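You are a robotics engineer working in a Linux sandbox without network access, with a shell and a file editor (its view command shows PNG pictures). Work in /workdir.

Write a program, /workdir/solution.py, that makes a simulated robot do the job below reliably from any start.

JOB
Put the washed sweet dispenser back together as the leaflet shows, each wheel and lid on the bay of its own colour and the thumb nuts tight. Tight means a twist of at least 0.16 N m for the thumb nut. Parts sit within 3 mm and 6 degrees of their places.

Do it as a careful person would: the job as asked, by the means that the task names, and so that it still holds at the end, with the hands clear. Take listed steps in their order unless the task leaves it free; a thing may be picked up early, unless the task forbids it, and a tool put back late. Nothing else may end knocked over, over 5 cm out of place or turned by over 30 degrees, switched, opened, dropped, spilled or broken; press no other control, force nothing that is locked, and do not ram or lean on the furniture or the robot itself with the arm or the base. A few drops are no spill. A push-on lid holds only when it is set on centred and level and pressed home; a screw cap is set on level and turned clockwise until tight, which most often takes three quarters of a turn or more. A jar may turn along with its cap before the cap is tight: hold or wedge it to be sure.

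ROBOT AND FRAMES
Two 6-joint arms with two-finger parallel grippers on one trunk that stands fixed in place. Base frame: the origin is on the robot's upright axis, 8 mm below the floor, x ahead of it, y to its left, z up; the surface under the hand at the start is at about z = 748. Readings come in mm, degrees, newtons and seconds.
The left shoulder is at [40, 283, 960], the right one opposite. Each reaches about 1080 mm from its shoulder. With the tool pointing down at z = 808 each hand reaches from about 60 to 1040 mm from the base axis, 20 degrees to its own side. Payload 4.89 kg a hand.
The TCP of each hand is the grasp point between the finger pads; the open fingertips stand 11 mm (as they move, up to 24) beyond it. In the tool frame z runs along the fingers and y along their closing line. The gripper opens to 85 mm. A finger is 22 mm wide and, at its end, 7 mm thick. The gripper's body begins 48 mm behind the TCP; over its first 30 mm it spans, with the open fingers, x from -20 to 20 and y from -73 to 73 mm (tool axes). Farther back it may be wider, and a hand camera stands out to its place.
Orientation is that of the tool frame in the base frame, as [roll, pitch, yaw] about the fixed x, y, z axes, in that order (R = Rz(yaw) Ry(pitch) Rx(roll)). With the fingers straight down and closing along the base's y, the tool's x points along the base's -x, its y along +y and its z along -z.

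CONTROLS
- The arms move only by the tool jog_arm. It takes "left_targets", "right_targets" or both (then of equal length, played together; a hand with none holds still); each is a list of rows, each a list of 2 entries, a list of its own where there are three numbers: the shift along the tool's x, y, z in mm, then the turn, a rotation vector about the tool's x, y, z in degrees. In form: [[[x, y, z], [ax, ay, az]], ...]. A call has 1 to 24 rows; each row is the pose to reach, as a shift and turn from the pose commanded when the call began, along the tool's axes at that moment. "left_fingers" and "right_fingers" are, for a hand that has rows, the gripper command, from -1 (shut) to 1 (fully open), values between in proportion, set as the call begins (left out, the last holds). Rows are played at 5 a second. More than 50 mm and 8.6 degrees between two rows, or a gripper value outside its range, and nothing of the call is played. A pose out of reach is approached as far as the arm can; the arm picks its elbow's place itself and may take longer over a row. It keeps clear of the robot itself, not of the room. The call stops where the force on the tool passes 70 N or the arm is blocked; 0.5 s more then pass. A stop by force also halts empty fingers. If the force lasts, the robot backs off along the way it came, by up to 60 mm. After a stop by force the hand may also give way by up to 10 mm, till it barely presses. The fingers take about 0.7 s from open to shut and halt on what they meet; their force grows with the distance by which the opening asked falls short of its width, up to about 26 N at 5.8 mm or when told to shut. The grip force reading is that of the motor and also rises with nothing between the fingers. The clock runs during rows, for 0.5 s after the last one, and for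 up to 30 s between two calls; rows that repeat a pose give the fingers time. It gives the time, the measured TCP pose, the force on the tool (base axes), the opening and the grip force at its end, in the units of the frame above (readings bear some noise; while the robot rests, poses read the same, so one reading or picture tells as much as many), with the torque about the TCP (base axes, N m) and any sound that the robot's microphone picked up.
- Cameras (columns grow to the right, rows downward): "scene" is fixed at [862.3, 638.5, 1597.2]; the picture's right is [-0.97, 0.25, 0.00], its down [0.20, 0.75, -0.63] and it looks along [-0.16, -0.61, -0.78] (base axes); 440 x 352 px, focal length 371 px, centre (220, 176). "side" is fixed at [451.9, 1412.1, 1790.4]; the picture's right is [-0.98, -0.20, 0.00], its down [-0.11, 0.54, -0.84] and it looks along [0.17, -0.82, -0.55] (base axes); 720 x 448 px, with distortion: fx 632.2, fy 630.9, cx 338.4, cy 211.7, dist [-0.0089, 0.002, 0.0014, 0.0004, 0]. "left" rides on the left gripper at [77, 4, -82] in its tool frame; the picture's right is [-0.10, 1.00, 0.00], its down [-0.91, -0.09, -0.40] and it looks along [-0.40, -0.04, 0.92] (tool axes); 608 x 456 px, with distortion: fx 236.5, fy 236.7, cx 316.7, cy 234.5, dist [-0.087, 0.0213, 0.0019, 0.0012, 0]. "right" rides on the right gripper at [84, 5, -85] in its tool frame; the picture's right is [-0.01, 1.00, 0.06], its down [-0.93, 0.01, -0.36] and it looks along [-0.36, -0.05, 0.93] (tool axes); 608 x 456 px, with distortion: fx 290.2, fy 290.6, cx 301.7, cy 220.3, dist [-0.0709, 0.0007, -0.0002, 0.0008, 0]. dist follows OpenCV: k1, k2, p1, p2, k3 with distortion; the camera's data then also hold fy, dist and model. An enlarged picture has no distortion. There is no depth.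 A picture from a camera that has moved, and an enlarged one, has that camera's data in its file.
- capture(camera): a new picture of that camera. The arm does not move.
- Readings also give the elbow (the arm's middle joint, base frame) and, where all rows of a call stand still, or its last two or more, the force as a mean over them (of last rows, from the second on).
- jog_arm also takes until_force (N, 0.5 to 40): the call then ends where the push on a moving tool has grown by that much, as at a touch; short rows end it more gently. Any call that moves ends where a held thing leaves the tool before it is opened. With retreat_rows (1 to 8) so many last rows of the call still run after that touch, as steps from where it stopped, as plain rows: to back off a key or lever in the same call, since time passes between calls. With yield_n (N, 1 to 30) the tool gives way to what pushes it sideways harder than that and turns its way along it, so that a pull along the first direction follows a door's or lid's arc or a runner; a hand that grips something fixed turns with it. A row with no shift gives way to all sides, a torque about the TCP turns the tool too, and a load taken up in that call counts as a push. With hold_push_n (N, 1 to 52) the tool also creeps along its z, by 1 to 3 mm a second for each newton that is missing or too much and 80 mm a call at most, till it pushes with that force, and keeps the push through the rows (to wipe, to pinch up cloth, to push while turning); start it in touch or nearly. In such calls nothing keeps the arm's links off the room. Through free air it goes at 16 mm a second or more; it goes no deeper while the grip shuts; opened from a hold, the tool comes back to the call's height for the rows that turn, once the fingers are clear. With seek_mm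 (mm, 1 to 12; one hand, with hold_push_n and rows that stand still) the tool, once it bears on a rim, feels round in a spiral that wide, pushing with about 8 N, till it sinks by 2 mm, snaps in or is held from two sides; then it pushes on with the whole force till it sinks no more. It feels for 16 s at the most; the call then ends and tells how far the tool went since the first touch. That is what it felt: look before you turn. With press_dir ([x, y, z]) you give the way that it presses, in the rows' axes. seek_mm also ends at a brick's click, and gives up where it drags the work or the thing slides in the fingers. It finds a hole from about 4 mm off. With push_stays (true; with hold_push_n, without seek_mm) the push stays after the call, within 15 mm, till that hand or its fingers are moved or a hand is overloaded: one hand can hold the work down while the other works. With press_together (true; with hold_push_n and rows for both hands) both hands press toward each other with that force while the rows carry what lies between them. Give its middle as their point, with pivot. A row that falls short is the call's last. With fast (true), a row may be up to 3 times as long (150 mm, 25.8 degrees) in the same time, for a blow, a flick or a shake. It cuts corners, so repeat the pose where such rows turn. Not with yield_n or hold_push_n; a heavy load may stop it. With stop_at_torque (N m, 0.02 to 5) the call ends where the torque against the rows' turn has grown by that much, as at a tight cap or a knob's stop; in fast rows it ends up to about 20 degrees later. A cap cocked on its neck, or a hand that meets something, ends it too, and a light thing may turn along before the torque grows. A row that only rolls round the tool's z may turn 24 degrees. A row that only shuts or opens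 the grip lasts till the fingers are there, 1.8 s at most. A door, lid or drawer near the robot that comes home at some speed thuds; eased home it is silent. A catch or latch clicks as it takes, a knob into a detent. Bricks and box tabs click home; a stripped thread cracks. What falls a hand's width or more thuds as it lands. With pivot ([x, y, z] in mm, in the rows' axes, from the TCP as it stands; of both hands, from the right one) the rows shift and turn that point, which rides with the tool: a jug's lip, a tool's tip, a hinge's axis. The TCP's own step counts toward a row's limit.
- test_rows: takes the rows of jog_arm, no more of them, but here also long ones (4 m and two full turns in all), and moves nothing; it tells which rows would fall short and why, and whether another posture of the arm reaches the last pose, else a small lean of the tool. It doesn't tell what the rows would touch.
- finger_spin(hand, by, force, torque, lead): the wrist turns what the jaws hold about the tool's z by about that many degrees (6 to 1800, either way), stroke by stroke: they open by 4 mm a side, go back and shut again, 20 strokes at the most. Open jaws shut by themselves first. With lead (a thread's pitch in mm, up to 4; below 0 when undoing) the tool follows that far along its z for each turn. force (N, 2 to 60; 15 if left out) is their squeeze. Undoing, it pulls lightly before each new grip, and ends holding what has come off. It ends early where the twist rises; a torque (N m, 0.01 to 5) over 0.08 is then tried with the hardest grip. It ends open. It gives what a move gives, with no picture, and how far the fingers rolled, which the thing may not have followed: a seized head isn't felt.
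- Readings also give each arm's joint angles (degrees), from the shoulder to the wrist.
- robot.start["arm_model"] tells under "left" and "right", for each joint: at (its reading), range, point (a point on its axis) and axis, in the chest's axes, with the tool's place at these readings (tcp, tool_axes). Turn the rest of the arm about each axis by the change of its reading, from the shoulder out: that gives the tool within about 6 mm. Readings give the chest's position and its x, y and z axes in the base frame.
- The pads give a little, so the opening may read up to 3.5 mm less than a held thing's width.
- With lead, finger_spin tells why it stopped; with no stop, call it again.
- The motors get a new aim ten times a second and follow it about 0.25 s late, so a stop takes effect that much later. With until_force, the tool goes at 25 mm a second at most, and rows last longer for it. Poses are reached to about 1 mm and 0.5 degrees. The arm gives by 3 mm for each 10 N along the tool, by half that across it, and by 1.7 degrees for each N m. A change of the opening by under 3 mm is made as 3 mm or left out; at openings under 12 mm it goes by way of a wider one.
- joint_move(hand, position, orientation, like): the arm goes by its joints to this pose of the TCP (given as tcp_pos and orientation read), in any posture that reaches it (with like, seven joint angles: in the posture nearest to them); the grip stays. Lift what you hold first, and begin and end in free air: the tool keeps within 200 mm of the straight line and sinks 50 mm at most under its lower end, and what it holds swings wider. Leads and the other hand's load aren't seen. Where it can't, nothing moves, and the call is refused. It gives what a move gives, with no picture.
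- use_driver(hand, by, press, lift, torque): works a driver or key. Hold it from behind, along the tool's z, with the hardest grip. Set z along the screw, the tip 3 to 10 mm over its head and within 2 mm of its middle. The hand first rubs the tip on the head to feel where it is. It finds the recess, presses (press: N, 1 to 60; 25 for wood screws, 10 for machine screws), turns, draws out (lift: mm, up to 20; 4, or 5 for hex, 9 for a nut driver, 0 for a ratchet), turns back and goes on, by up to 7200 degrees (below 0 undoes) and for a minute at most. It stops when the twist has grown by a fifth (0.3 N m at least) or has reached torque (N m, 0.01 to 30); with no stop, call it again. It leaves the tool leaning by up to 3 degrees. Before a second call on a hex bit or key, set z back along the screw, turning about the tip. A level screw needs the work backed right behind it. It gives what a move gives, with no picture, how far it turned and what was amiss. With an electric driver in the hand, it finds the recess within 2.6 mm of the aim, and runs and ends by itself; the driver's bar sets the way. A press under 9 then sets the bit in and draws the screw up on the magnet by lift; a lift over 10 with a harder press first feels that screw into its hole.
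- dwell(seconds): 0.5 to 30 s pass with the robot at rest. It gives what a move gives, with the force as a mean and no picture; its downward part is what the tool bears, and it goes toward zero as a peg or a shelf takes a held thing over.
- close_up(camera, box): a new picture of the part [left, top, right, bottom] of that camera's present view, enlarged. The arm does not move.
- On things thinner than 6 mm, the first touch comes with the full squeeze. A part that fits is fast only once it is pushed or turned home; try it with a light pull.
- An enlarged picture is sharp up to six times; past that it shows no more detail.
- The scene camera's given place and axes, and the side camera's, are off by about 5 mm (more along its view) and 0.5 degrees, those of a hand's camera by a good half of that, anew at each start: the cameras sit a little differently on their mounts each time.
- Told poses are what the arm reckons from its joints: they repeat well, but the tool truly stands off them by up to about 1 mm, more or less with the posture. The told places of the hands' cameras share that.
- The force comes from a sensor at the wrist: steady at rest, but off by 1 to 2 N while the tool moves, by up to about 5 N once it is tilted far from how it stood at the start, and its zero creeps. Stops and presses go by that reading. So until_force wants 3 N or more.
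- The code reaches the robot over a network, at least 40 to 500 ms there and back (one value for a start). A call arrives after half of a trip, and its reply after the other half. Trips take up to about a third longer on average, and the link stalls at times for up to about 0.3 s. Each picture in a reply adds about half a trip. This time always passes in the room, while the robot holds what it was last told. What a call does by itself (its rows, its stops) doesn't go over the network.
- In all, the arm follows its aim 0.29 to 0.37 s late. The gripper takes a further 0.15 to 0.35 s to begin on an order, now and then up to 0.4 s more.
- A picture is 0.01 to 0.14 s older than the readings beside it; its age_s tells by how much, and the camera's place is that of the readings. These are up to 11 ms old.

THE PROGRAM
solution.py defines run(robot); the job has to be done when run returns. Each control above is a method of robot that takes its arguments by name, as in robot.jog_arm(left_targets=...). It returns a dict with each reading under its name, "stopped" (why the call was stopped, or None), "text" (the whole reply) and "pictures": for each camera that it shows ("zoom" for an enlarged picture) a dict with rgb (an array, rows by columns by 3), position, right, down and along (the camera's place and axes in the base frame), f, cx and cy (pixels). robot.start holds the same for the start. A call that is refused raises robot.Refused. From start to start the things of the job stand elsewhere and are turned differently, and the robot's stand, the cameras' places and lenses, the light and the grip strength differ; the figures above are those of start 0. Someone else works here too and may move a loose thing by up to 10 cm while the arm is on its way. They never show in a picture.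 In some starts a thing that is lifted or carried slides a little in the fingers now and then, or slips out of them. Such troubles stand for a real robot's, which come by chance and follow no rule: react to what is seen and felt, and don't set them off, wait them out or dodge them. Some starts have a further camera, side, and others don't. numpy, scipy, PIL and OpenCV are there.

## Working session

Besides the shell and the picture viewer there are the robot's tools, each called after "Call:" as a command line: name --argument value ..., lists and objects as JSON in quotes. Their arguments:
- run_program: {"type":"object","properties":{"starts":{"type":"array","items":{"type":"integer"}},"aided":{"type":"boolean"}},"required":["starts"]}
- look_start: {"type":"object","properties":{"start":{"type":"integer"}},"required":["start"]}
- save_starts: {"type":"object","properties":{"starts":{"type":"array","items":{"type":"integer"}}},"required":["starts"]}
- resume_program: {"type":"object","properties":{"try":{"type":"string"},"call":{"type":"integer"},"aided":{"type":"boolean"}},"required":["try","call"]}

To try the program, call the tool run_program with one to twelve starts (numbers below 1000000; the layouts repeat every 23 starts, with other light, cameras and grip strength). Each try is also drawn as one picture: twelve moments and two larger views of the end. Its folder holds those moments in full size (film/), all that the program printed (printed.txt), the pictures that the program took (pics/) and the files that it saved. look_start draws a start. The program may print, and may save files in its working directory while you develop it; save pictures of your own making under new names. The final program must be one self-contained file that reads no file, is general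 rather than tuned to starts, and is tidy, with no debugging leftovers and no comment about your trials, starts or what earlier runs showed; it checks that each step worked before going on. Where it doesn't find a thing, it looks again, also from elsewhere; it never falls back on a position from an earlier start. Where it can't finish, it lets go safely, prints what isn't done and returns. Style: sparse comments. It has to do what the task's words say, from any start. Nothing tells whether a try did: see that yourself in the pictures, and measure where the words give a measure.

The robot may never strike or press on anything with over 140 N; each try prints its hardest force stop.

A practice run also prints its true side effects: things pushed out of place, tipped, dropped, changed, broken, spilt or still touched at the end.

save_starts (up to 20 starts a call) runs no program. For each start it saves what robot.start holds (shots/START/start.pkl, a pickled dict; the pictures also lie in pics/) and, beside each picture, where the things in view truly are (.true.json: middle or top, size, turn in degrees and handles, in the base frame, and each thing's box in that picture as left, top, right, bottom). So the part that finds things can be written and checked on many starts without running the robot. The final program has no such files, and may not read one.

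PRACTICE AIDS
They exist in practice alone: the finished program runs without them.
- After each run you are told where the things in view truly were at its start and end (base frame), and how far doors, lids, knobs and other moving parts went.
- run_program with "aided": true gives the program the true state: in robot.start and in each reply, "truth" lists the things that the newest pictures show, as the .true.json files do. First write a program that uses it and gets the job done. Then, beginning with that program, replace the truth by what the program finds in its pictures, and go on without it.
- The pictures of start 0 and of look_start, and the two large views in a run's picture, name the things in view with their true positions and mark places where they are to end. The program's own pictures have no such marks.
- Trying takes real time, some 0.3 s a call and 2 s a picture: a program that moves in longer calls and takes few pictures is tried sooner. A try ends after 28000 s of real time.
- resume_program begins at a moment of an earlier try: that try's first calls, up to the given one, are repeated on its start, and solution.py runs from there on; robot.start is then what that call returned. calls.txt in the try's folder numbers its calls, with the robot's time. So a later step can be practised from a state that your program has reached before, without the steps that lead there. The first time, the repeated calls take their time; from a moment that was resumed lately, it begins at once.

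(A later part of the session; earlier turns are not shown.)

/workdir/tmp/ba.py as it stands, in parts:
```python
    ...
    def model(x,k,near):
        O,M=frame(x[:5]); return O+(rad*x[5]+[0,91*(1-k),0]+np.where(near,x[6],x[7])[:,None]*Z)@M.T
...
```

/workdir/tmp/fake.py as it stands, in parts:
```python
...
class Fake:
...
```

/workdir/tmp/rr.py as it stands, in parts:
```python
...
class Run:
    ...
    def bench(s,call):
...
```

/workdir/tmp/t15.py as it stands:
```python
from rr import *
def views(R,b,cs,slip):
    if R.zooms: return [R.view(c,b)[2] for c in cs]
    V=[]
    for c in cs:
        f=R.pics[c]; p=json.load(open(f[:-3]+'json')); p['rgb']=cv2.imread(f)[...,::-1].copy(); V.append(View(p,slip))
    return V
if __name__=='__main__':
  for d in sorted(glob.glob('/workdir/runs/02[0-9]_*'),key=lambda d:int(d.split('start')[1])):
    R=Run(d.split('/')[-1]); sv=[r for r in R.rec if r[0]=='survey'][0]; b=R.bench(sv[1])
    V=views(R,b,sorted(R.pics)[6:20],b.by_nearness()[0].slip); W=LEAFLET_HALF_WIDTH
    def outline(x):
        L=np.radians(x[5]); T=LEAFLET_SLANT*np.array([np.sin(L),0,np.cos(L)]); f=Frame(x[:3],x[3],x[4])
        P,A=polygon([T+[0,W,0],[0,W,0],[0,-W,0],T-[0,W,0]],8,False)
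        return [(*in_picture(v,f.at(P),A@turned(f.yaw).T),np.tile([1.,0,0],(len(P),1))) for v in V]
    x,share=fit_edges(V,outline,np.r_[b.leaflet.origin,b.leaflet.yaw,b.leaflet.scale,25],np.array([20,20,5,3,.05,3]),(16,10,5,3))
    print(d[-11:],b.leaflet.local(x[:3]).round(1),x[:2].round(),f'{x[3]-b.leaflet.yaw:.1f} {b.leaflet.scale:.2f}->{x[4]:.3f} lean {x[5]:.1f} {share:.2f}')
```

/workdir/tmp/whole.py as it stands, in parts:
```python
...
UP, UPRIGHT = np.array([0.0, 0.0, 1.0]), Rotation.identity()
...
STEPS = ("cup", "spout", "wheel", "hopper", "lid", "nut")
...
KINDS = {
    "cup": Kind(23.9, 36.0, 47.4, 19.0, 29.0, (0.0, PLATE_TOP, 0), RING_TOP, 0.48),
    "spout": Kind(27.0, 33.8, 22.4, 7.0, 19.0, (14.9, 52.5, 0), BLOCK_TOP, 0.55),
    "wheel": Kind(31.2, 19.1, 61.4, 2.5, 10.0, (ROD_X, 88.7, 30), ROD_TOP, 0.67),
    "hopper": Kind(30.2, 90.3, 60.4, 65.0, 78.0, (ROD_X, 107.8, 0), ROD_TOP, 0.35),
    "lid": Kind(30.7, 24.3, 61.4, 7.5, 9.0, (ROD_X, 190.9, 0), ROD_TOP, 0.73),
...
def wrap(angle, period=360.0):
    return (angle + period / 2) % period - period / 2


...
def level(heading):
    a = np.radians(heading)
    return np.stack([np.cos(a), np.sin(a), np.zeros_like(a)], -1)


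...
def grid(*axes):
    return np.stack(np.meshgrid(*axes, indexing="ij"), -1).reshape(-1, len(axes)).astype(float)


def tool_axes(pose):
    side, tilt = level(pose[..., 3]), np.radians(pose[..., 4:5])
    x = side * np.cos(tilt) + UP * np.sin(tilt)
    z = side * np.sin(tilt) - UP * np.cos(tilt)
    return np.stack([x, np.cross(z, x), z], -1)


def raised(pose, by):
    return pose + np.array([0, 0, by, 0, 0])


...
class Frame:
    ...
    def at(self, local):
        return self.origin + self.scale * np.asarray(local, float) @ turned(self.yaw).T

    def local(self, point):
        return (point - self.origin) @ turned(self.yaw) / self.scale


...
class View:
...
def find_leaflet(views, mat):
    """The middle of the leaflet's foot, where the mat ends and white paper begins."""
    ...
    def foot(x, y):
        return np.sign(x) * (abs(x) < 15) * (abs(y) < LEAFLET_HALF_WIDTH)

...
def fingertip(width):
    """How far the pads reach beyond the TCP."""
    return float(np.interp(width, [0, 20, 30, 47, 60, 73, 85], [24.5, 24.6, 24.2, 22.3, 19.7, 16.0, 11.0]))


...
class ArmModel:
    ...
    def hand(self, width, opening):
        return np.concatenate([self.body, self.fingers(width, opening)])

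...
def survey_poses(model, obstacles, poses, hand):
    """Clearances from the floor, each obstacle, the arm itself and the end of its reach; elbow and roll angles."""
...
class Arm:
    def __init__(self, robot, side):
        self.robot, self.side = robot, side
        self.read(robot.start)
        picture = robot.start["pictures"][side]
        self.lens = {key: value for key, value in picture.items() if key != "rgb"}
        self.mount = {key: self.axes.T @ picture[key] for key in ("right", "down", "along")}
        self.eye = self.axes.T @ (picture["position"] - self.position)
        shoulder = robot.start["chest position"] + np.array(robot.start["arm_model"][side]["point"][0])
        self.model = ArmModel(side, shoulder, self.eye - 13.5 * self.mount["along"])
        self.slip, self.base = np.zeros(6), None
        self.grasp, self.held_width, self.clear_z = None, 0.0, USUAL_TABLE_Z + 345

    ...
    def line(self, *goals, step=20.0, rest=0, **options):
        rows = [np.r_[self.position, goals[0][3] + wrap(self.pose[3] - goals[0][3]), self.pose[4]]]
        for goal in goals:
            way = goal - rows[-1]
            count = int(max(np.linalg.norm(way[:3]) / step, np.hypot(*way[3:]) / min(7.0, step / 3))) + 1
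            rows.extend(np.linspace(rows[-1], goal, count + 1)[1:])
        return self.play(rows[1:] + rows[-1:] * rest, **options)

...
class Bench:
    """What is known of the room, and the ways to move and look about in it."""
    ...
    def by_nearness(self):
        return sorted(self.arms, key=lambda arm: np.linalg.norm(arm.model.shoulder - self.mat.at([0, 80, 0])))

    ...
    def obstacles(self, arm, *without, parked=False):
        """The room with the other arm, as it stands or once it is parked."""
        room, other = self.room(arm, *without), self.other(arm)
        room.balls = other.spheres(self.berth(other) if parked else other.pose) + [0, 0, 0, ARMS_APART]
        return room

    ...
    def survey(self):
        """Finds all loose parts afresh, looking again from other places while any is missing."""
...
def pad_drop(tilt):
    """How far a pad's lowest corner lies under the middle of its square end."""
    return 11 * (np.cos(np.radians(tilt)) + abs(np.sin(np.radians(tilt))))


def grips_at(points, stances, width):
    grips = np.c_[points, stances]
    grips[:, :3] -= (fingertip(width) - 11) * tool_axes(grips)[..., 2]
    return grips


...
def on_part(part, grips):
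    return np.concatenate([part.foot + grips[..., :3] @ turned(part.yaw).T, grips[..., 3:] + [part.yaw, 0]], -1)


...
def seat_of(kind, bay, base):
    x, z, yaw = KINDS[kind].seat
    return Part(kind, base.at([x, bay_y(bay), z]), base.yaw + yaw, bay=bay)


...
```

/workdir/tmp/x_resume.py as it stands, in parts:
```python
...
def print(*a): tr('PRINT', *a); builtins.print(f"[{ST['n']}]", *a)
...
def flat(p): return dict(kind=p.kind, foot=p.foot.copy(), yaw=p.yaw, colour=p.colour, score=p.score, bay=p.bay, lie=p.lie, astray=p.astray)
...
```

Call:
run_program --starts '[20,21,22,184,185,189]'

```text
start 20: the program ran to its end; ended at 1540 s after 395 calls; force stops 0; side effects: none; picture: runs/037_start20/film.png
truly, at the start (base frame, mm): catch cup middle [614.0, 178.0, 765.0], turned -27.0 degrees; spout middle [528.0, -196.0, 764.0], turned 4.0 degrees; portion wheel middle [861.0, 290.0, 757.0], turned 149.0 degrees; hopper middle [893.0, 17.0, 788.0], turned 37.0 degrees; hopper lid middle [776.0, -89.0, 759.0], turned 137.0 degrees; catch cup middle [829.0, 92.0, 765.0], turned -151.0 degrees; spout middle [408.0, -33.0, 764.0], turned -173.0 degrees; portion wheel middle [783.0, 223.0, 757.0], turned -17.0 degrees; hopper middle [644.0, -139.0, 788.0], turned -12.0 degrees; hopper lid middle [475.0, 68.0, 759.0], turned 117.0 degrees; catch cup middle [453.0, -146.0, 765.0], turned 57.0 degrees; spout middle [500.0, 136.0, 764.0], turned -125.0 degrees; portion wheel middle [509.0, -89.0, 757.0], turned 68.0 degrees; hopper middle [1008.0, 97.0, 788.0], turned 131.0 degrees; hopper lid middle [932.0, 168.0, 759.0], turned 29.0 degrees; thumb nut middle [330.0, 11.0, 756.0], turned 25.0 degrees
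truly, at the end (base frame, mm): catch cup middle [697.0, 109.0, 772.0], turned 38.0 degrees; spout middle [641.0, 51.0, 809.0], turned -146.0 degrees; portion wheel middle [734.0, 53.0, 835.0], turned -26.0 degrees; hopper middle [669.0, 9.0, 883.0], turned 50.0 degrees; hopper lid middle [734.0, 52.0, 927.0], turned 140.0 degrees; catch cup middle [631.0, 65.0, 772.0], turned -107.0 degrees; spout middle [575.0, 7.0, 809.0], turned -146.0 degrees; portion wheel middle [669.0, 9.0, 835.0], turned -25.0 degrees; hopper middle [734.0, 53.0, 883.0], turned -7.0 degrees; hopper lid middle [669.0, 9.0, 927.0], turned 122.0 degrees; catch cup middle [565.0, 21.0, 772.0], turned 61.0 degrees; spout middle [706.0, 95.0, 809.0], turned -146.0 degrees; portion wheel middle [603.0, -35.0, 835.0], turned 95.0 degrees; hopper middle [604.0, -35.0, 883.0], turned 116.0 degrees; hopper lid middle [603.0, -36.0, 927.0], turned 33.0 degrees; thumb nut middle [668.0, 9.0, 945.0], turned -50.0 degrees
Setback: the cup is not where it was.
The dispenser is assembled.

start 21: the program ran to its end; ended at 786 s after 297 calls; force stops 0; side effects: none; picture: runs/037_start21/film.png
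truly, at the start (base frame, mm): catch cup middle [723.0, -562.0, 759.0], turned 124.0 degrees; spout middle [608.0, -172.0, 758.0], turned -139.0 degrees; portion wheel middle [711.0, -477.0, 750.0], turned 157.0 degrees; hopper middle [896.0, -119.0, 784.0], turned -82.0 degrees; hopper lid middle [813.0, -577.0, 753.0], turned 104.0 degrees; catch cup middle [744.0, -27.0, 759.0], turned -169.0 degrees; spout middle [580.0, -235.0, 758.0], turned -105.0 degrees; portion wheel middle [633.0, -545.0, 750.0], turned 151.0 degrees; hopper middle [807.0, -470.0, 784.0], turned -48.0 degrees; hopper lid middle [681.0, -3.0, 753.0], turned 164.0 degrees; catch cup middle [588.0, -323.0, 759.0], turned -27.0 degrees; spout middle [848.0, -345.0, 758.0], turned -161.0 degrees; portion wheel middle [644.0, -87.0, 750.0], turned -174.0 degrees; hopper middle [1085.0, -116.0, 784.0], turned 161.0 degrees; hopper lid middle [889.0, -34.0, 753.0], turned -4.0 degrees; thumb nut middle [883.0, -279.0, 749.0], turned -58.0 degrees
truly, at the end (base frame, mm): catch cup middle [734.0, -169.0, 767.0], turned 127.0 degrees; spout middle [751.0, -175.0, 807.0], turned -107.0 degrees; portion wheel middle [804.0, -191.0, 835.0], turned 13.0 degrees; hopper middle [779.0, -272.0, 887.0], turned -79.0 degrees; hopper lid middle [813.0, -577.0, 753.0], turned 104.0 degrees; catch cup middle [683.0, -333.0, 767.0], turned -167.0 degrees; spout middle [701.0, -339.0, 807.0], turned -107.0 degrees; portion wheel middle [778.0, -273.0, 835.0], turned 13.0 degrees; hopper middle [754.0, -354.0, 887.0], turned -48.0 degrees; hopper lid middle [681.0, -3.0, 753.0], turned 164.0 degrees; catch cup middle [708.0, -252.0, 767.0], turned -24.0 degrees; spout middle [726.0, -256.0, 807.0], turned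 -107.0 degrees; portion wheel middle [754.0, -355.0, 835.0], turned -107.0 degrees; hopper middle [1085.0, -116.0, 784.0], turned 161.0 degrees; hopper lid middle [889.0, -34.0, 753.0], turned -4.0 degrees; thumb nut middle [883.0, -279.0, 749.0], turned -58.0 degrees
Setback: the cup is not where it was.
Setback: no grip takes a hopper to its place.
Setback: no grip takes a hopper to its place.
Not done: hopper of the red bay, lid of the red bay, lid of the yellow bay, lid of the green bay, nut of the red bay, nut of the yellow bay, nut of the green bay.

start 22: the program ran to its end; ended at 1445 s after 373 calls; force stops 0; side effects: none; picture: runs/037_start22/film.png
truly, at the start (base frame, mm): catch cup middle [547.0, 249.0, 749.0], turned -129.0 degrees; spout middle [593.0, 278.0, 748.0], turned -131.0 degrees; portion wheel middle [725.0, 433.0, 740.0], turned -102.0 degrees; hopper middle [895.0, 170.0, 776.0], turned -69.0 degrees; hopper lid middle [476.0, -26.0, 743.0], turned -30.0 degrees; catch cup middle [542.0, -144.0, 749.0], turned -107.0 degrees; spout middle [476.0, 175.0, 748.0], turned -119.0 degrees; portion wheel middle [769.0, 306.0, 740.0], turned 31.0 degrees; hopper middle [647.0, -39.0, 776.0], turned -121.0 degrees; hopper lid middle [758.0, 57.0, 743.0], turned 43.0 degrees; catch cup middle [438.0, 51.0, 749.0], turned 163.0 degrees; spout middle [864.0, 304.0, 748.0], turned 33.0 degrees; portion wheel middle [398.0, 144.0, 740.0], turned 175.0 degrees; hopper middle [975.0, 230.0, 776.0], turned 164.0 degrees; hopper lid middle [638.0, 357.0, 743.0], turned 36.0 degrees; thumb nut middle [814.0, 362.0, 739.0], turned -13.0 degrees
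truly, at the end (base frame, mm): catch cup middle [541.0, 120.0, 757.0], turned -178.0 degrees; spout middle [693.0, 225.0, 801.0], turned -139.0 degrees; portion wheel middle [732.0, 180.0, 831.0], turned -140.0 degrees; hopper middle [661.0, 121.0, 886.0], turned -69.0 degrees; hopper lid middle [731.0, 180.0, 937.0], turned -30.0 degrees; catch cup middle [611.0, 179.0, 757.0], turned -105.0 degrees; spout middle [554.0, 106.0, 801.0], turned -139.0 degrees; portion wheel middle [661.0, 120.0, 831.0], turned 101.0 degrees; hopper middle [592.0, 62.0, 886.0], turned -116.0 degrees; hopper lid middle [661.0, 121.0, 937.0], turned 44.0 degrees; catch cup middle [681.0, 240.0, 757.0], turned 164.0 degrees; spout middle [624.0, 165.0, 801.0], turned -139.0 degrees; portion wheel middle [592.0, 61.0, 831.0], turned -139.0 degrees; hopper middle [732.0, 180.0, 886.0], turned 165.0 degrees; hopper lid middle [591.0, 62.0, 937.0], turned 38.0 degrees; thumb nut middle [592.0, 61.0, 958.0], turned -56.0 degrees
The dispenser is assembled.

start 184: the program ran to its end; ended at 1728 s after 624 calls; force stops 0; side effects: none; picture: runs/037_start184/film.png
truly, at the start (base frame, mm): catch cup middle [637.0, -151.0, 766.0], turned 17.0 degrees; spout middle [918.0, -112.0, 765.0], turned 17.0 degrees; portion wheel middle [916.0, -312.0, 758.0], turned 168.0 degrees; hopper middle [976.0, -7.0, 793.0], turned -56.0 degrees; hopper lid middle [630.0, 0.0, 760.0], turned -58.0 degrees; catch cup middle [903.0, 249.0, 766.0], turned 23.0 degrees; spout middle [660.0, 171.0, 765.0], turned -165.0 degrees; portion wheel middle [847.0, 167.0, 758.0], turned -92.0 degrees; hopper middle [911.0, -188.0, 793.0], turned 139.0 degrees; hopper lid middle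 [779.0, -232.0, 760.0], turned -115.0 degrees; catch cup middle [651.0, 91.0, 766.0], turned 9.0 degrees; spout middle [637.0, -77.0, 765.0], turned -139.0 degrees; portion wheel middle [696.0, 296.0, 758.0], turned -34.0 degrees; hopper middle [1007.0, 203.0, 793.0], turned 78.0 degrees; hopper lid middle [679.0, -272.0, 760.0], turned 142.0 degrees; thumb nut middle [793.0, 292.0, 757.0], turned -29.0 degrees
truly, at the end (base frame, mm): catch cup middle [758.0, -16.0, 775.0], turned 37.0 degrees; spout middle [760.0, -110.0, 817.0], turned -101.0 degrees; portion wheel middle [849.0, 56.0, 847.0], turned 140.0 degrees; hopper middle [850.0, 58.0, 902.0], turned -57.0 degrees; hopper lid middle [849.0, 58.0, 952.0], turned -59.0 degrees; catch cup middle [741.0, -106.0, 775.0], turned 23.0 degrees; spout middle [776.0, -21.0, 817.0], turned -101.0 degrees; portion wheel middle [833.0, -32.0, 847.0], turned -101.0 degrees; hopper middle [816.0, -120.0, 902.0], turned 138.0 degrees; hopper lid middle [832.0, -31.0, 952.0], turned -116.0 degrees; catch cup middle [775.0, 72.0, 775.0], turned 8.0 degrees; spout middle [793.0, 68.0, 817.0], turned -101.0 degrees; portion wheel middle [816.0, -120.0, 847.0], turned -101.0 degrees; hopper middle [833.0, -31.0, 902.0], turned 67.0 degrees; hopper lid middle [816.0, -120.0, 952.0], turned 142.0 degrees; thumb nut middle [849.0, 57.0, 973.0], turned -151.0 degrees
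The dispenser is assembled.

start 185: the program ran to its end; ended at 1610 s after 494 calls; force stops 0; side effects: none; picture: runs/037_start185/film.png
truly, at the start (base frame, mm): catch cup middle [653.0, -382.0, 761.0], turned -59.0 degrees; spout middle [999.0, -354.0, 760.0], turned 164.0 degrees; portion wheel middle [748.0, -364.0, 753.0], turned 112.0 degrees; hopper middle [899.0, -356.0, 787.0], turned 3.0 degrees; hopper lid middle [897.0, -257.0, 755.0], turned -163.0 degrees; catch cup middle [612.0, -117.0, 761.0], turned 4.0 degrees; spout middle [695.0, -72.0, 760.0], turned 169.0 degrees; portion wheel middle [962.0, -206.0, 753.0], turned 79.0 degrees; hopper middle [455.0, -352.0, 787.0], turned -28.0 degrees; hopper lid middle [415.0, -199.0, 755.0], turned 126.0 degrees; catch cup middle [750.0, -117.0, 761.0], turned -30.0 degrees; spout middle [560.0, -70.0, 760.0], turned 168.0 degrees; portion wheel middle [876.0, -142.0, 753.0], turned 71.0 degrees; hopper middle [1003.0, -99.0, 787.0], turned 61.0 degrees; hopper lid middle [504.0, -198.0, 755.0], turned 95.0 degrees; thumb nut middle [610.0, -36.0, 752.0], turned 4.0 degrees
truly, at the end (base frame, mm): catch cup middle [775.0, -187.0, 769.0], turned -64.0 degrees; spout middle [602.0, -206.0, 810.0], turned -180.0 degrees; portion wheel middle [775.0, -261.0, 838.0], turned 179.0 degrees; hopper middle [602.0, -261.0, 891.0], turned 2.0 degrees; hopper lid middle [774.0, -261.0, 939.0], turned -164.0 degrees; catch cup middle [601.0, -187.0, 769.0], turned 2.0 degrees; spout middle [688.0, -206.0, 810.0], turned -180.0 degrees; portion wheel middle [688.0, -262.0, 838.0], turned 60.0 degrees; hopper middle [688.0, -261.0, 891.0], turned -28.0 degrees; hopper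 lid middle [688.0, -262.0, 939.0], turned 129.0 degrees; catch cup middle [688.0, -187.0, 769.0], turned -29.0 degrees; spout middle [775.0, -206.0, 810.0], turned -180.0 degrees; portion wheel middle [602.0, -262.0, 838.0], turned 61.0 degrees; hopper middle [775.0, -262.0, 891.0], turned 71.0 degrees; hopper lid middle [601.0, -262.0, 939.0], turned 95.0 degrees; thumb nut middle [688.0, -261.0, 959.0], turned -51.0 degrees
Setback: the hopper did not go into its place.
The dispenser is assembled.

start 189: the program ran to its end; ended at 1426 s after 440 calls; force stops 0; side effects: none; picture: runs/037_start189/film.png
truly, at the start (base frame, mm): catch cup middle [546.0, -302.0, 751.0], turned 110.0 degrees; spout middle [711.0, 143.0, 750.0], turned -152.0 degrees; portion wheel middle [729.0, -200.0, 743.0], turned -140.0 degrees; hopper middle [951.0, -109.0, 776.0], turned 64.0 degrees; hopper lid middle [660.0, 106.0, 745.0], turned 53.0 degrees; catch cup middle [1077.0, -174.0, 751.0], turned 149.0 degrees; spout middle [857.0, 87.0, 750.0], turned 101.0 degrees; portion wheel middle [776.0, 144.0, 743.0], turned -136.0 degrees; hopper middle [795.0, -172.0, 776.0], turned 51.0 degrees; hopper lid middle [432.0, -99.0, 745.0], turned -8.0 degrees; catch cup middle [500.0, -87.0, 751.0], turned 26.0 degrees; spout middle [591.0, 81.0, 750.0], turned -131.0 degrees; portion wheel middle [580.0, -217.0, 743.0], turned -13.0 degrees; hopper middle [988.0, 44.0, 776.0], turned 100.0 degrees; hopper lid middle [497.0, -202.0, 745.0], turned 115.0 degrees; thumb nut middle [913.0, 33.0, 742.0], turned -163.0 degrees
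truly, at the end (base frame, mm): catch cup middle [627.0, -46.0, 759.0], turned 105.0 degrees; spout middle [708.0, -24.0, 798.0], turned -153.0 degrees; portion wheel middle [805.0, -34.0, 825.0], turned 87.0 degrees; hopper middle [658.0, -109.0, 875.0], turned 61.0 degrees; hopper lid middle [807.0, -34.0, 921.0], turned 51.0 degrees; catch cup middle [700.0, -8.0, 759.0], turned 146.0 degrees; spout middle [634.0, -62.0, 798.0], turned -153.0 degrees; portion wheel middle [732.0, -72.0, 825.0], turned -153.0 degrees; hopper middle [732.0, -72.0, 875.0], turned 53.0 degrees; hopper lid middle [732.0, -72.0, 921.0], turned -8.0 degrees; catch cup middle [774.0, 30.0, 759.0], turned 3.0 degrees; spout middle [782.0, 13.0, 798.0], turned -153.0 degrees; portion wheel middle [659.0, -109.0, 825.0], turned -32.0 degrees; hopper middle [806.0, -34.0, 875.0], turned 67.0 degrees; hopper lid middle [659.0, -109.0, 921.0], turned 115.0 degrees; thumb nut middle [732.0, -71.0, 941.0], turned 178.0 degrees
The dispenser is assembled.
```

View /workdir/runs/037_start21/film.png

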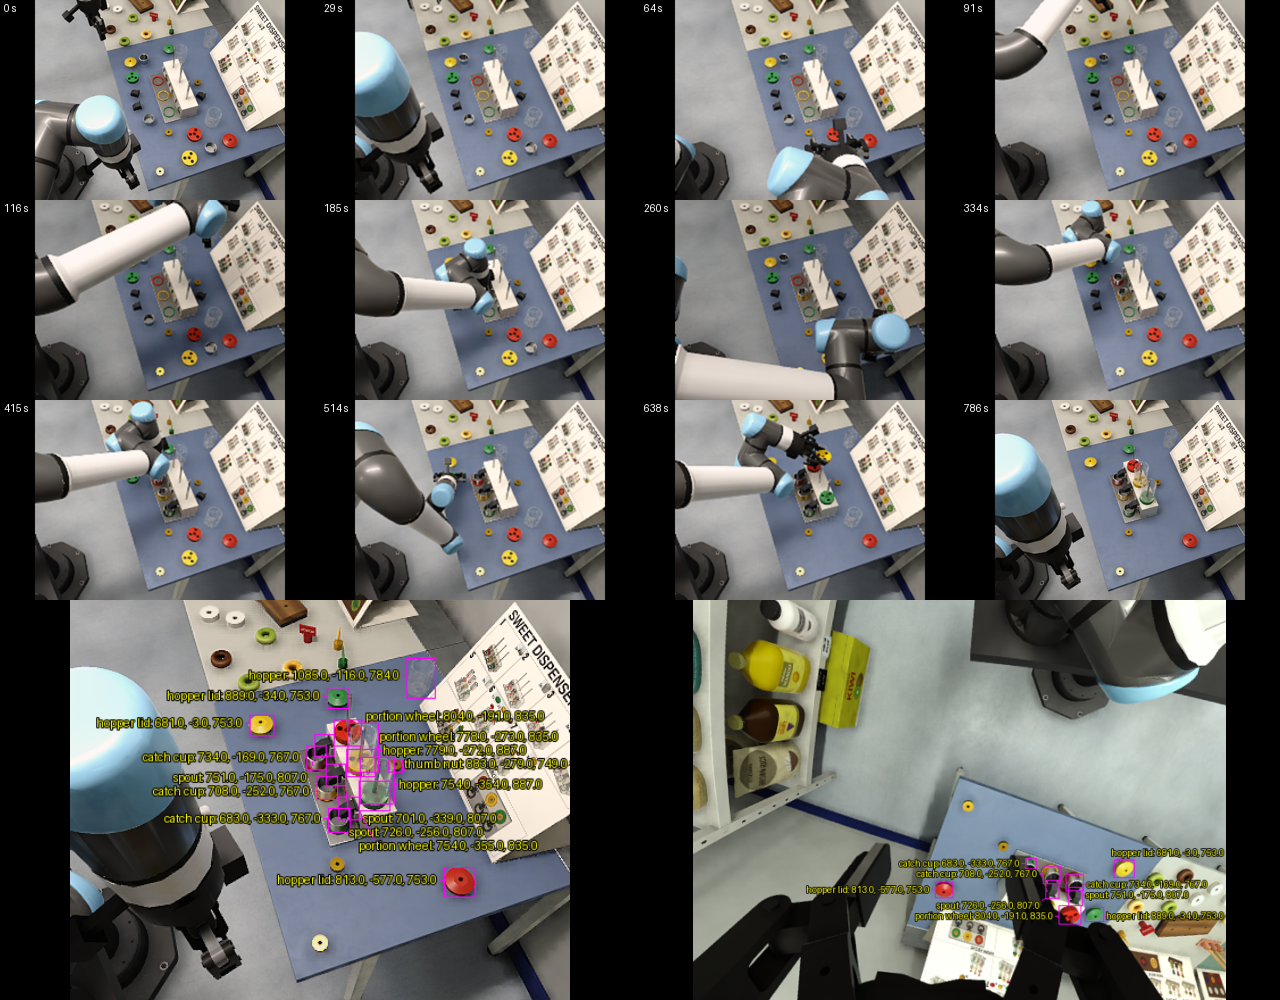

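```bash
cd /workdir; cat tmp/t17.py; ls runs/037_start21/pics | wc -l; ls runs/037_start21/film
```

```text
import os,sys
from t15 import *
import whole
def stub():
    whole.settle_on=lambda v,p,*a: replace(p,score=1); whole.look_in_hand=lambda a: None; Bench.check_around=lambda *a: None; Arm.zoom=lambda *a: None
    whole.sink=lambda arm,*way: arm.line(raised(way[-1],5)); whole.catch_thread=lambda *a: True; whole.tighten=lambda *a: True
R=Run(sys.argv[1]); sv=[r for r in R.rec if r[0]=='survey'][0]; b=R.bench(sv[1])
V=views(R,b,sorted(R.pics)[6:20],b.by_nearness()[0].slip); b=R.bench(sv[1]); b.leaflet=find_leaflet(V,b.mat); r=b.robot; b.tight=set()
stub(); out=[]; t=time.time()
for k in STEPS:
    for n in range(9):
        if not b.open_bays(k): break
        try: m=next_move(b,k)
        except Trouble as e: out.append('FAIL-'+k); break
        out.append(f"{m.part.kind[0]}{'!'+str(m.grip[3]) if m.goal is None else '*' if m.goal.bay is None else m.goal.bay}{m.arm.side[0].upper()}{m.grip[4]:.0f}:{m.cost:.0f}")
        r.hold=m.width; t0=time.time()
        try: carry_out(b,m)
        except Trouble as e: out.append('FAIL:'+str(e)); back_off(b)
print(sys.argv[1],round(time.time()-t),' '.join(out),flush=True)
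168
00_0s.png
01_29s.png
02_64s.png
03_91s.png
04_116s.png
05_185s.png
06_260s.png
07_334s.png
08_415s.png
09_514s.png
10_638s.png
11_786s.png
```

```bash
cd /workdir/tmp && cat t15.py | head -60; cat rr.py; ls ../runs/037_start21/pics | head -70 | grep png | tr '\n' ' '
```

```text
from rr import *
def views(R,b,cs,slip):
    if R.zooms: return [R.view(c,b)[2] for c in cs]
    V=[]
    for c in cs:
        f=R.pics[c]; p=json.load(open(f[:-3]+'json')); p['rgb']=cv2.imread(f)[...,::-1].copy(); V.append(View(p,slip))
    return V
if __name__=='__main__':
  for d in sorted(glob.glob('/workdir/runs/02[0-9]_*'),key=lambda d:int(d.split('start')[1])):
    R=Run(d.split('/')[-1]); sv=[r for r in R.rec if r[0]=='survey'][0]; b=R.bench(sv[1])
    V=views(R,b,sorted(R.pics)[6:20],b.by_nearness()[0].slip); W=LEAFLET_HALF_WIDTH
    def outline(x):
        L=np.radians(x[5]); T=LEAFLET_SLANT*np.array([np.sin(L),0,np.cos(L)]); f=Frame(x[:3],x[3],x[4])
        P,A=polygon([T+[0,W,0],[0,W,0],[0,-W,0],T-[0,W,0]],8,False)
        return [(*in_picture(v,f.at(P),A@turned(f.yaw).T),np.tile([1.,0,0],(len(P),1))) for v in V]
    x,share=fit_edges(V,outline,np.r_[b.leaflet.origin,b.leaflet.yaw,b.leaflet.scale,25],np.array([20,20,5,3,.05,3]),(16,10,5,3))
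    print(d[-11:],b.leaflet.local(x[:3]).round(1),x[:2].round(),f'{x[3]-b.leaflet.yaw:.1f} {b.leaflet.scale:.2f}->{x[4]:.3f} lean {x[5]:.1f} {share:.2f}')
# offline access to a recorded run
from fake import *
import re,os
class Run:
    def __init__(s,name):
        s.dir=f'/workdir/runs/{name}'; s.n=int(name.split('start')[1]); s.rec=pickle.load(open(s.dir+'/rec.pkl','rb'))
        calls=[int(l.split()[0]) for l in open(s.dir+'/calls.txt') if 'close_up' in l]
        pics=sorted(glob.glob(s.dir+'/pics/*_zoom.png'),key=lambda f:int(os.path.basename(f).split('_')[0]))
        s.pics=dict(zip(calls[-len(pics):],pics))
        st=[r[2] for r in s.rec if r[0]=='start']; s.start=st[0] if st else pickle.load(open(f'/workdir/shots/{s.n}/start.pkl','rb'))
        s.zooms={r[1]:r[2:] for r in s.rec if r[0]=='zoom'}
        s.w=[(int(m[1]),m[2],float(m[3])) for l in open(s.dir+'/trace.txt') if (m:=re.match(r'\[(\d+) \d+s\] +jog_arm (\w).* w ([\d.]+)',l))]
    def bench(s,call):
        S=[r for r in s.rec if r[0] in('move','survey') and r[1]<=call] or [r for r in s.rec if r[0]=='survey'][:1]; S=S[-1][2]
        r=Fake.__new__(Fake); r.start=s.start; r.r={k:v for k,v in s.start.items() if k!='pictures'}; r.t=r.calls=0
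        b=Bench.__new__(Bench); b.robot,b.rng=r,np.random.default_rng(0); b.arms=[Arm(r,x) for x in('right','left')]
        b.parts=[Part(**p) for p in S['parts']]; b.clutter,b.colours,b.surveyed,b.busy,b.room_views=S['clutter'],S['colours'],True,None,[]
        b.base,b.mat,b.leaflet=(Frame(*S[k]) for k in('base','mat','leaflet')); b.__dict__.update(S.get('more',{}))
        for a in b.arms:
            a.slip,base,pose,w=S['arms'][a.side]; a.base=Frame(*base); s.put(a,pose,w)
        return b
    def put(s,a,pose,w):
        r=a.robot.r; r[a.side+'_tcp_pos']=pose[:3]; r[a.side+'_orientation']=Rotation.from_matrix(tool_axes(pose)).as_euler('xyz',degrees=True); r[a.side+'_width']=w; a.read(r)
    def view(s,call,b=None):
        b=b or s.bench(call); f=s.pics[call]; p=json.load(open(f[:-3]+'json')); p['rgb']=cv2.imread(f)[...,::-1].copy()
        if call in s.zooms: side,pose,w=s.zooms[call][:3]; a=b.arms[side[0]=='l']
        else:
            _,side,w=[x for x in s.w if x[0]<call][-1]; a=b.arms[side=='l']
            K=('right','down','along'); ax=np.stack([p[k] for k in K],1)@np.stack([a.mount[k] for k in K],1).T
            pose=np.r_[p['position']-ax@a.eye,heading_of(ax[:,1])+90,np.degrees(np.arctan2(ax[2,0],-ax[2,2]))]
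        s.put(a,pose,w); a.robot.close_up=lambda camera,box: dict(pictures=dict(zoom=p)); b.busy=a
        return b,a,a.zoom(a.position,50)
def show(v,parts,scale,im=None,col=(255,0,255)):
    im=bright(v.rgb,.7).copy() if im is None else im
    for p in parts:
        e=part_edges(p,v.origin,scale,3.0)[0]@p.axes.T; draw(v,v.project(p.foot+e),col,im)
        cv2.putText(im,f'{p.kind[0]}{p.score:.2f}',tuple(v.project(p.foot).astype(int).tolist()),0,.45,(0,0,255),1)
    return im
000_left.png 000_right.png 000_scene.png 000_side.png 003_scene.png 004_left.png 005_right.png 012_zoom.png 014_zoom.png 017_zoom.png 019_zoom.png 023_zoom.png 026_zoom.png 033_zoom.png 036_zoom.png 039_zoom.png 041_zoom.png 044_zoom.png 047_zoom.png 050_zoom.png 052_zoom.png 055_zoom.png 057_zoom.png 060_zoom.png 062_zoom.png 065_zoom.png 067_zoom.png 071_zoom.png 074_zoom.png 081_zoom.png 091_zoom.png 093_zoom.png 097_zoom.png 099_zoom.png 101_zoom.png 
```

Call:
save_starts --starts '[20,21,22]'

```text
shots/20: start.pkl, pics/000_scene.true.json, pics/000_right.true.json, pics/000_left.true.json, pics/000_side.true.json
shots/21: start.pkl, pics/000_scene.true.json, pics/000_right.true.json, pics/000_left.true.json, pics/000_side.true.json
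shots/22: start.pkl, pics/000_scene.true.json, pics/000_right.true.json, pics/000_left.true.json, pics/000_side.true.json
```

```bash
cd /workdir/tmp && cat fake.py | head -40; cat > replay.py <<'EOF'
# replay.py RUN: rebuilds rec.pkl (start + first survey) for a clean run; needs shots/N
from rr import *
import sys
name=sys.argv[1]; d=f'/workdir/runs/{name}'; n=int(name.split('start')[1]); st=pickle.load(open(f'/workdir/shots/{n}/start.pkl','rb'))
files=sorted([f for f in glob.glob(d+'/pics/*.png') if not os.path.basename(f).startswith('000')],key=lambda f:int(os.path.basename(f).split('_')[0]))
def nxt():
    f=files.pop(0); p=json.load(open(f[:-3]+'json')); p={k:np.array(v) if isinstance(v,list) else v for k,v in p.items()}; p['rgb']=cv2.imread(f)[...,::-1].copy(); return p
r=Fake.__new__(Fake); r.start=st; r.r={k:v for k,v in st.items() if k!='pictures'}; r.t=r.calls=0
r.capture=lambda camera: dict(pictures={camera:nxt()}); r.close_up=lambda camera,box: dict(pictures=dict(zoom=nxt()))
b=Bench(r); b.survey()
fr=lambda f: f and (f.origin,f.yaw,f.scale); flat=lambda p: dict(kind=p.kind,foot=p.foot.copy(),yaw=p.yaw,colour=p.colour,score=p.score,bay=p.bay,lie=p.lie,astray=p.astray)
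S=dict(parts=[flat(p) for p in b.parts],base=fr(b.base),mat=fr(b.mat),leaflet=fr(b.leaflet),clutter=b.clutter,colours=b.colours,more=dict(doubts=[],tight=set()),arms={a.side:(a.slip,fr(a.base),a.pose,a.width) for a in b.arms})
pickle.dump([('start',0,st),('survey',50,S)],open(d+'/rec.pkl','wb')); print(len(b.parts),b.base,b.mat,b.leaflet)
EOF
time python3 replay.py 037_start21
```

```text
# kinematic stand-in for the robot: checks planning and call limits offline
from src import *
class Fake:
    class Refused(Exception): pass
    def __init__(s,start):
        s.start=pickle.load(open(f'/workdir/shots/{start}/start.pkl','rb')); s.r={k:v for k,v in s.start.items() if k!='pictures'}; s.t=0; s.calls=0
    def jog_arm(s,**kw):
        for side in ('left','right'):
            rows=kw.get(side+'_targets')
            if rows is None: continue
            assert len(rows)<=24
            p=np.array(s.r[side+'_tcp_pos']); R=Rotation.from_euler('xyz',s.r[side+'_orientation'],degrees=True)
            last=(np.zeros(3),Rotation.identity())
            for sh,rv in rows:
                q=Rotation.from_rotvec(rv,degrees=True)
                assert np.linalg.norm(sh-last[0])<=50 and np.degrees((last[1].inv()*q).magnitude())<=8.6,(sh,rv,last)
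                last=(np.array(sh),q)
            s.r[side+'_tcp_pos']=p+R.apply(last[0]); s.r[side+'_orientation']=(R*last[1]).as_euler('xyz',degrees=True)
            if side+'_fingers' in kw: s.r[side+'_width']=(kw[side+'_fingers']+1)*42.5 or getattr(s,'hold',0)
            s.t+=len(rows)/5+0.8; s.calls+=1
        return dict(s.r)
    def capture(s,camera): return s.start
    def close_up(s,camera,box):
        return dict(pictures=dict(zoom=dict(s.start['pictures'][camera])))
18 Frame(origin=array([ 709.1 , -251.34,  741.3 ]), yaw=np.float64(343.15120345572836), scale=np.float64(0.9515206393915092)) Frame(origin=array([ 823.37, -288.03,  741.3 ]), yaw=np.float64(345.15120345572836), scale=1.0) Frame(origin=array([ 976.61, -373.28,  747.75]), yaw=np.float64(340.27701783196534), scale=np.float64(1.1189381481841223))
real	0m36.347s
user	0m37.512s
sys	0m0.508s
```

```bash
cd /workdir/tmp; cat > t32.py <<'EOF'
from rr import *
R=Run('037_start21'); b=R.bench(50)
h=max((p for p in b.parts if p.kind=='hopper'),key=lambda p:p.foot[0]); print(h.foot,'leaflet-local',b.leaflet.local(h.foot)*b.leaflet.scale,'half',200*b.leaflet.scale,'mat',b.mat.local(h.foot),'base',b.base.local(h.foot))
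b.parts=[p for p in b.parts if p.kind in('hopper','lid','nut')]+[seat_of(k,i,b.base) for k in STEPS[:3] for i in range(3)]
names=['floor','other','trunk','wall','shelf','nleaf']+['clut']*25+['leaflet','plate','block']+['rail','rod']*3
for arm in b.arms:
    room=b.obstacles(arm,h,parked=True); N=names+[p.kind+str(p.bay) for p in b.parts if p is not h]+['own','reach']
    print(arm.side,np.linalg.norm((h.foot-arm.model.shoulder)[:2]))
    k=KINDS['hopper']; s=b.scale
    for lim in (54,66,80):
      st=grid(np.arange(0,360,5.0),np.arange(-lim,lim+1,3.0)); ax=tool_axes(np.c_[np.zeros((len(st),3)),st])
      for bite in (78,60,45):
        g=np.c_[s*bite*UP-fingertip(k.width*s)*ax[...,2],st]; P=on_part(replace(h,yaw=0),g); hand=arm.model.hand(k.width*s,k.width*s+16)
        G=np.minimum(*(survey_poses(arm.model,room,raised(P,z),hand)[0] for z in (0,32))); i=np.argmax(G.min(1))
        print(' ',lim,bite,st[i],[(N[j],round(G[i,j])) for j in np.argsort(G[i])[:4]])
EOF
python3 t32.py
```

```text
Traceback (most recent call last):
  File "/workdir/tmp/t32.py", line 2, in <module>
    R=Run('037_start21'); b=R.bench(50)
  File "/workdir/tmp/rr.py", line 12, in __init__
    s.w=[(int(m[1]),m[2],float(m[3])) for l in open(s.dir+'/trace.txt') if (m:=re.match(r'\[(\d+) \d+s\] +jog_arm (\w).* w ([\d.]+)',l))]
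                                               ~~~~^^^^^^^^^^^^^^^^^^^^
FileNotFoundError: [Errno 2] No such file or directory: '/workdir/runs/037_start21/trace.txt'
```

```bash
cd /workdir/tmp && touch ../runs/037_start21/trace.txt; echo "open(d+'/trace.txt','a')" >> replay.py; python3 t32.py
```

```text
[1085.84 -115.55  741.3 ] leaflet-local [ 15.85 279.47  -6.45] half 223.78762963682445 mat [209.51 233.98   0.  ] base [337.58 251.34   0.  ]
right 1070.0641156926613
  54 78 [50. 54.] [('rod', -19), ('leaflet', -18), ('reach', -5), ('wheel2', 4)]
  54 60 [50. 54.] [('rod', -19), ('leaflet', -18), ('reach', -10), ('wheel2', -9)]
  54 45 [50. 54.] [('wheel2', -20), ('rod', -19), ('leaflet', -18), ('reach', -16)]
  66 78 [50. 57.] [('leaflet', -18), ('rod', -14), ('wheel2', -6), ('reach', 0)]
  66 60 [50. 57.] [('wheel2', -19), ('leaflet', -18), ('rod', -14), ('block', -11)]
  66 45 [50. 54.] [('wheel2', -20), ('rod', -19), ('leaflet', -18), ('reach', -16)]
  80 78 [50. 55.] [('leaflet', -18), ('rod', -17), ('reach', -3), ('wheel2', 1)]
  80 60 [50. 55.] [('leaflet', -18), ('rod', -17), ('wheel2', -13), ('reach', -8)]
  80 45 [230. -53.] [('rod', -21), ('leaflet', -18), ('reach', -18), ('wheel2', -17)]
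left 1157.2236078080175
  54 78 [  0. -54.] [('floor', -99), ('other', -99), ('trunk', -99), ('wall', -99)]
  54 60 [  0. -54.] [('floor', -99), ('other', -99), ('trunk', -99), ('wall', -99)]
  54 45 [  0. -54.] [('floor', -99), ('other', -99), ('trunk', -99), ('wall', -99)]
  66 78 [  0. -66.] [('floor', -99), ('other', -99), ('trunk', -99), ('wall', -99)]
  66 60 [  0. -66.] [('floor', -99), ('other', -99), ('trunk', -99), ('wall', -99)]
  66 45 [  0. -66.] [('floor', -99), ('other', -99), ('trunk', -99), ('wall', -99)]
  80 78 [  0. -80.] [('floor', -99), ('other', -99), ('trunk', -99), ('wall', -99)]
  80 60 [  0. -80.] [('floor', -99), ('other', -99), ('trunk', -99), ('wall', -99)]
  80 45 [  0. -80.] [('floor', -99), ('other', -99), ('trunk', -99), ('wall', -99)]
```

```bash
cd /workdir/tmp && cat > t32.py <<'EOF'
from rr import *
R=Run('037_start21'); b=R.bench(50); print(R.start['arm_model']['right']['range'])
h=max((p for p in b.parts if p.kind=='hopper'),key=lambda p:p.foot[0]); allp=b.parts; arm=b.arms[0]; s=b.scale
seats=lambda ks,bays=range(3): [seat_of(k,i,b.base) for k in ks for i in bays]
loose=lambda *ks: [p for p in allp if p.kind in ks]
for name,parts in dict(start=allp, wheels=loose('hopper','lid','nut')+seats(STEPS[:3]), last0=[h]+loose('lid','nut')+seats(STEPS[:3])+seats(['hopper'],[1,2]), last2=[h]+loose('lid','nut')+seats(STEPS[:3])+seats(['hopper'],[0,1])).items():
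    b.parts=parts
    names=['floor','other','trunk','wall','shelf','nleaf']+['clut']*25+['leaflet','plate','block']+['rail','rod']*3
    room=b.obstacles(arm,h,parked=True); N=names+[p.kind+str(p.bay) for p in b.parts if p is not h]+['own','reach']
    st=grid(np.arange(0,360,2.5),np.arange(-81,82,1.5),[-1,1]); side=st[:,2:]; st=st[:,:2]
    pts=side*s*29*level(st[:,0]+90)+(90.3*s+pad_drop(st[:,1:])-10)*UP
    P=on_part(replace(h,yaw=0),grips_at(pts,st,5)); hand=arm.model.hand(5,16)
    G=np.minimum(*(survey_poses(arm.model,room,raised(P,z),hand)[0] for z in (0,32)))
    for i in np.argsort(-G.min(1))[:3]: print(name,st[i],side[i],[(N[j],round(G[i,j])) for j in np.argsort(G[i])[:4]])
    print((G.min(1)>6).sum(),(G.min(1)>3).sum())
EOF
python3 t32.py
```

```text
[[-170.0, 170.0], [-95.0, 112.0], [0.0, 0.0], [2.0, 164.0], [-66.0, 273.0], [-170.0, 170.0], [-175.0, 175.0]]
start [60.  61.5] [1.] [('rod', -5), ('reach', -1), ('hopperNone', 1), ('block', 5)]
start [240.  -61.5] [-1.] [('rod', -5), ('reach', -1), ('hopperNone', 1), ('block', 5)]
start [240. -63.] [-1.] [('hopperNone', -7), ('reach', -4), ('rod', -3), ('block', -2)]
0 0
wheels [60.  61.5] [1.] [('rod', -5), ('wheel2', -2), ('reach', -1), ('hopperNone', 1)]
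wheels [240.  -61.5] [-1.] [('rod', -5), ('wheel2', -2), ('reach', -1), ('hopperNone', 1)]
wheels [240. -63.] [-1.] [('hopperNone', -7), ('wheel2', -6), ('reach', -4), ('rod', -3)]
0 0
last0 [242.5 -63. ] [-1.] [('hopper2', -23), ('reach', -19), ('wheel2', -1), ('rod', 2)]
last0 [62.5 63. ] [1.] [('hopper2', -23), ('reach', -19), ('wheel2', -1), ('rod', 2)]
last0 [240. -66.] [-1.] [('hopper2', -23), ('reach', -15), ('block', -14), ('wheel2', -13)]
0 0
last2 [60.  61.5] [1.] [('rod', -5), ('wheel2', -2), ('reach', -1), ('hopper1', 1)]
last2 [240.  -61.5] [-1.] [('rod', -5), ('wheel2', -2), ('reach', -1), ('hopper1', 1)]
last2 [240. -63.] [-1.] [('wheel2', -6), ('reach', -4), ('rod', -3), ('block', -2)]
0 0
```

```bash
cd /workdir/tmp && (python3 replay.py 037_start20 & python3 replay.py 037_start22; wait) | cut -c1-20; cat > lay.py <<'EOF'
from rr import *
NAMES='020_start0 020_start1 024_start2 020_start3 024_start4 020_start5 025_start121 020_start7 025_start123 025_start124 026_start125 026_start126 025_start127 020_start13 020_start14 025_start130 026_start131 026_start132 026_start133 026_start134 037_start20 037_start21 037_start22'.split()
def bench_of(i):
    R=Run(NAMES[i]); assert R.n%23==i; sv=[r for r in R.rec if r[0]=='survey'][0]; b=R.bench(sv[1]); b.tight=set(); b.doubts=[]
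    if os.path.exists('leaf.pkl'): b.leaflet=Frame(*pickle.load(open('leaf.pkl','rb'))[i])
    return R,b
if __name__=='__main__':
    from t15 import views
    if not os.path.exists('leaf.pkl'):
        L=[]
        for i in range(23):
            R,b=bench_of(i)
            if i<20: b.leaflet=find_leaflet(views(R,b,sorted(R.pics)[6:20],b.by_nearness()[0].slip),b.mat)
            L.append((b.leaflet.origin,b.leaflet.yaw,b.leaflet.scale))
        pickle.dump(L,open('leaf.pkl','wb'))
    B=[bench_of(i)[1] for i in range(23)]; S=np.array([[60,420],[60,-420]])
    far=lambda P: np.linalg.norm(P[:,None,:2]-S,axis=-1).min(1)
    for i,b in enumerate(B):
        P=np.array([p.foot for p in b.parts]); d=far(P); k=np.argsort(-d)[:3]
        print(i,'mat',b.mat.origin[:2].round(),round(wrap(b.mat.yaw)),'base',b.mat.local(b.base.origin)[:2].round(),round(wrap(b.base.yaw-b.mat.yaw)),'leaf',b.mat.local(b.leaflet.origin)[:2].round(),round(wrap(b.leaflet.yaw-b.mat.yaw)),' '.join(f'{b.parts[j].kind[0]}{d[j]:.0f}' for j in k))
    m=np.array([[far(a.mat.at(b.mat.local(np.array([p.foot for p in b.parts])))).max() for b in B] for a in B])
    print('recombined',np.percentile(m,[25,50,75,90,97]).round(),(m>1080).mean(),'real',np.percentile(np.diag(m),[25,50,75,90,97]).round())
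    im=np.full((640,760,3),255,np.uint8); px=lambda q:(int(380-q[1]),int(320-q[0]))
    for b in B:
        cv2.line(im,*[px(b.mat.local(b.leaflet.at([0,y,0]))) for y in(-200,200)],(200,200,200))
        for p in b.parts: cv2.putText(im,p.kind[0],px(b.mat.local(p.foot)),0,.45,dict(c=(255,0,0),s=(0,0,0),w=(0,160,0),h=(0,0,255),l=(200,0,200),n=(0,160,200))[p.kind[0]],1)
    cv2.rectangle(im,px((300,360)),px((-300,-360)),0); cv2.imwrite('../a.png',im)
EOF
time python3 lay.py
```

```text
18 Frame(origin=arra
18 Frame(origin=arra
0 mat [868. -39.] -10 base [-114.    2.] 0 leaf [204.   3.] -8 h1005 h971 s911
1 mat [ 687. -302.] -90 base [-114.    2.] 0 leaf [140. -39.] -6 h996 s944 w927
2 mat [ 637. -174.] -76 base [-120.   -2.] -4 leaf [178.  13.] 9 l963 h957 c870
3 mat [ 737. -464.] -37 base [-114.    4.] -4 leaf [183. -19.] 0 h908 c848 n835
4 mat [851. -79.] -47 base [-107.   -3.] 19 leaf [176.  78.] -6 h1059 h975 l947
5 mat [ 769. -109.] -60 base [-121.  -10.] -3 leaf [163. -57.] -8 c1046 h1002 h944
6 mat [ 853. -213.] -14 base [-120.    2.] 0 leaf [185. -11.] 3 l983 h969 h909
7 mat [ 613. -400.] -35 base [ 14. -25.] 17 leaf [296.   0.] 0 h839 c808 h793
8 mat [ 872. -107.] -14 base [-114.    6.] -8 leaf [180.  -2.] 4 h997 l958 h952
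9 mat [880. 124.] 1 base [-121.    1.] 6 leaf [171. -52.] 10 h991 l954 w937
10 mat [678. -93.] -80 base [-132.    1.] 3 leaf [156.  36.] -6 h960 w917 h915
11 mat [861. 152.] 6 base [-114.   24.] -23 leaf [170.  63.] -9 l1053 w952 h917
12 mat [678.  68.] -54 base [-120.    2.] 0 leaf [148.  37.] -3 h933 w832 w816
13 mat [ 734. -202.] -79 base [-114.    2.] 0 leaf [178. -25.] 3 h1020 h1009 w935
14 mat [871.  22.] 0 base [-114.   -0.] -5 leaf [174. -56.] -2 s967 h952 h883
15 mat [694.  41.] -57 base [-107.   17.] -11 leaf [176.  52.] 1 w1020 l898 h836
16 mat [ 652. -329.] -95 base [-108.    2.] 0 leaf [173. -25.] -7 w937 h864 n863
17 mat [662. -18.] -56 base [-114.   -8.] 5 leaf [169.   8.] 0 h1023 h899 n894
18 mat [878.  93.] 11 base [-120.   -6.] -2 leaf [176. -78.] 8 h984 w975 h895
19 mat [ 680. -167.] -87 base [-114.   -4.] 0 leaf [160.  -6.] 5 h1000 w961 h926
20 mat [712. -26.] -52 base [-121.   -8.] -4 leaf [165.   5.] 7 h1002 h926 l908
21 mat [ 823. -288.] -15 base [-120.    6.] -2 leaf [170. -43.] -5 h1070 l915 h890
22 mat [691.  83.] -45 base [-126.   11.] -4 leaf [168. -64.] -6 h935 h872 s816
recombined [ 944.  981. 1018. 1068. 1125.] 0.08128544423440454 real [ 962.  996. 1020. 1051. 1062.]
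real	0m16.578s
user	0m15.941s
sys	0m0.561s
```

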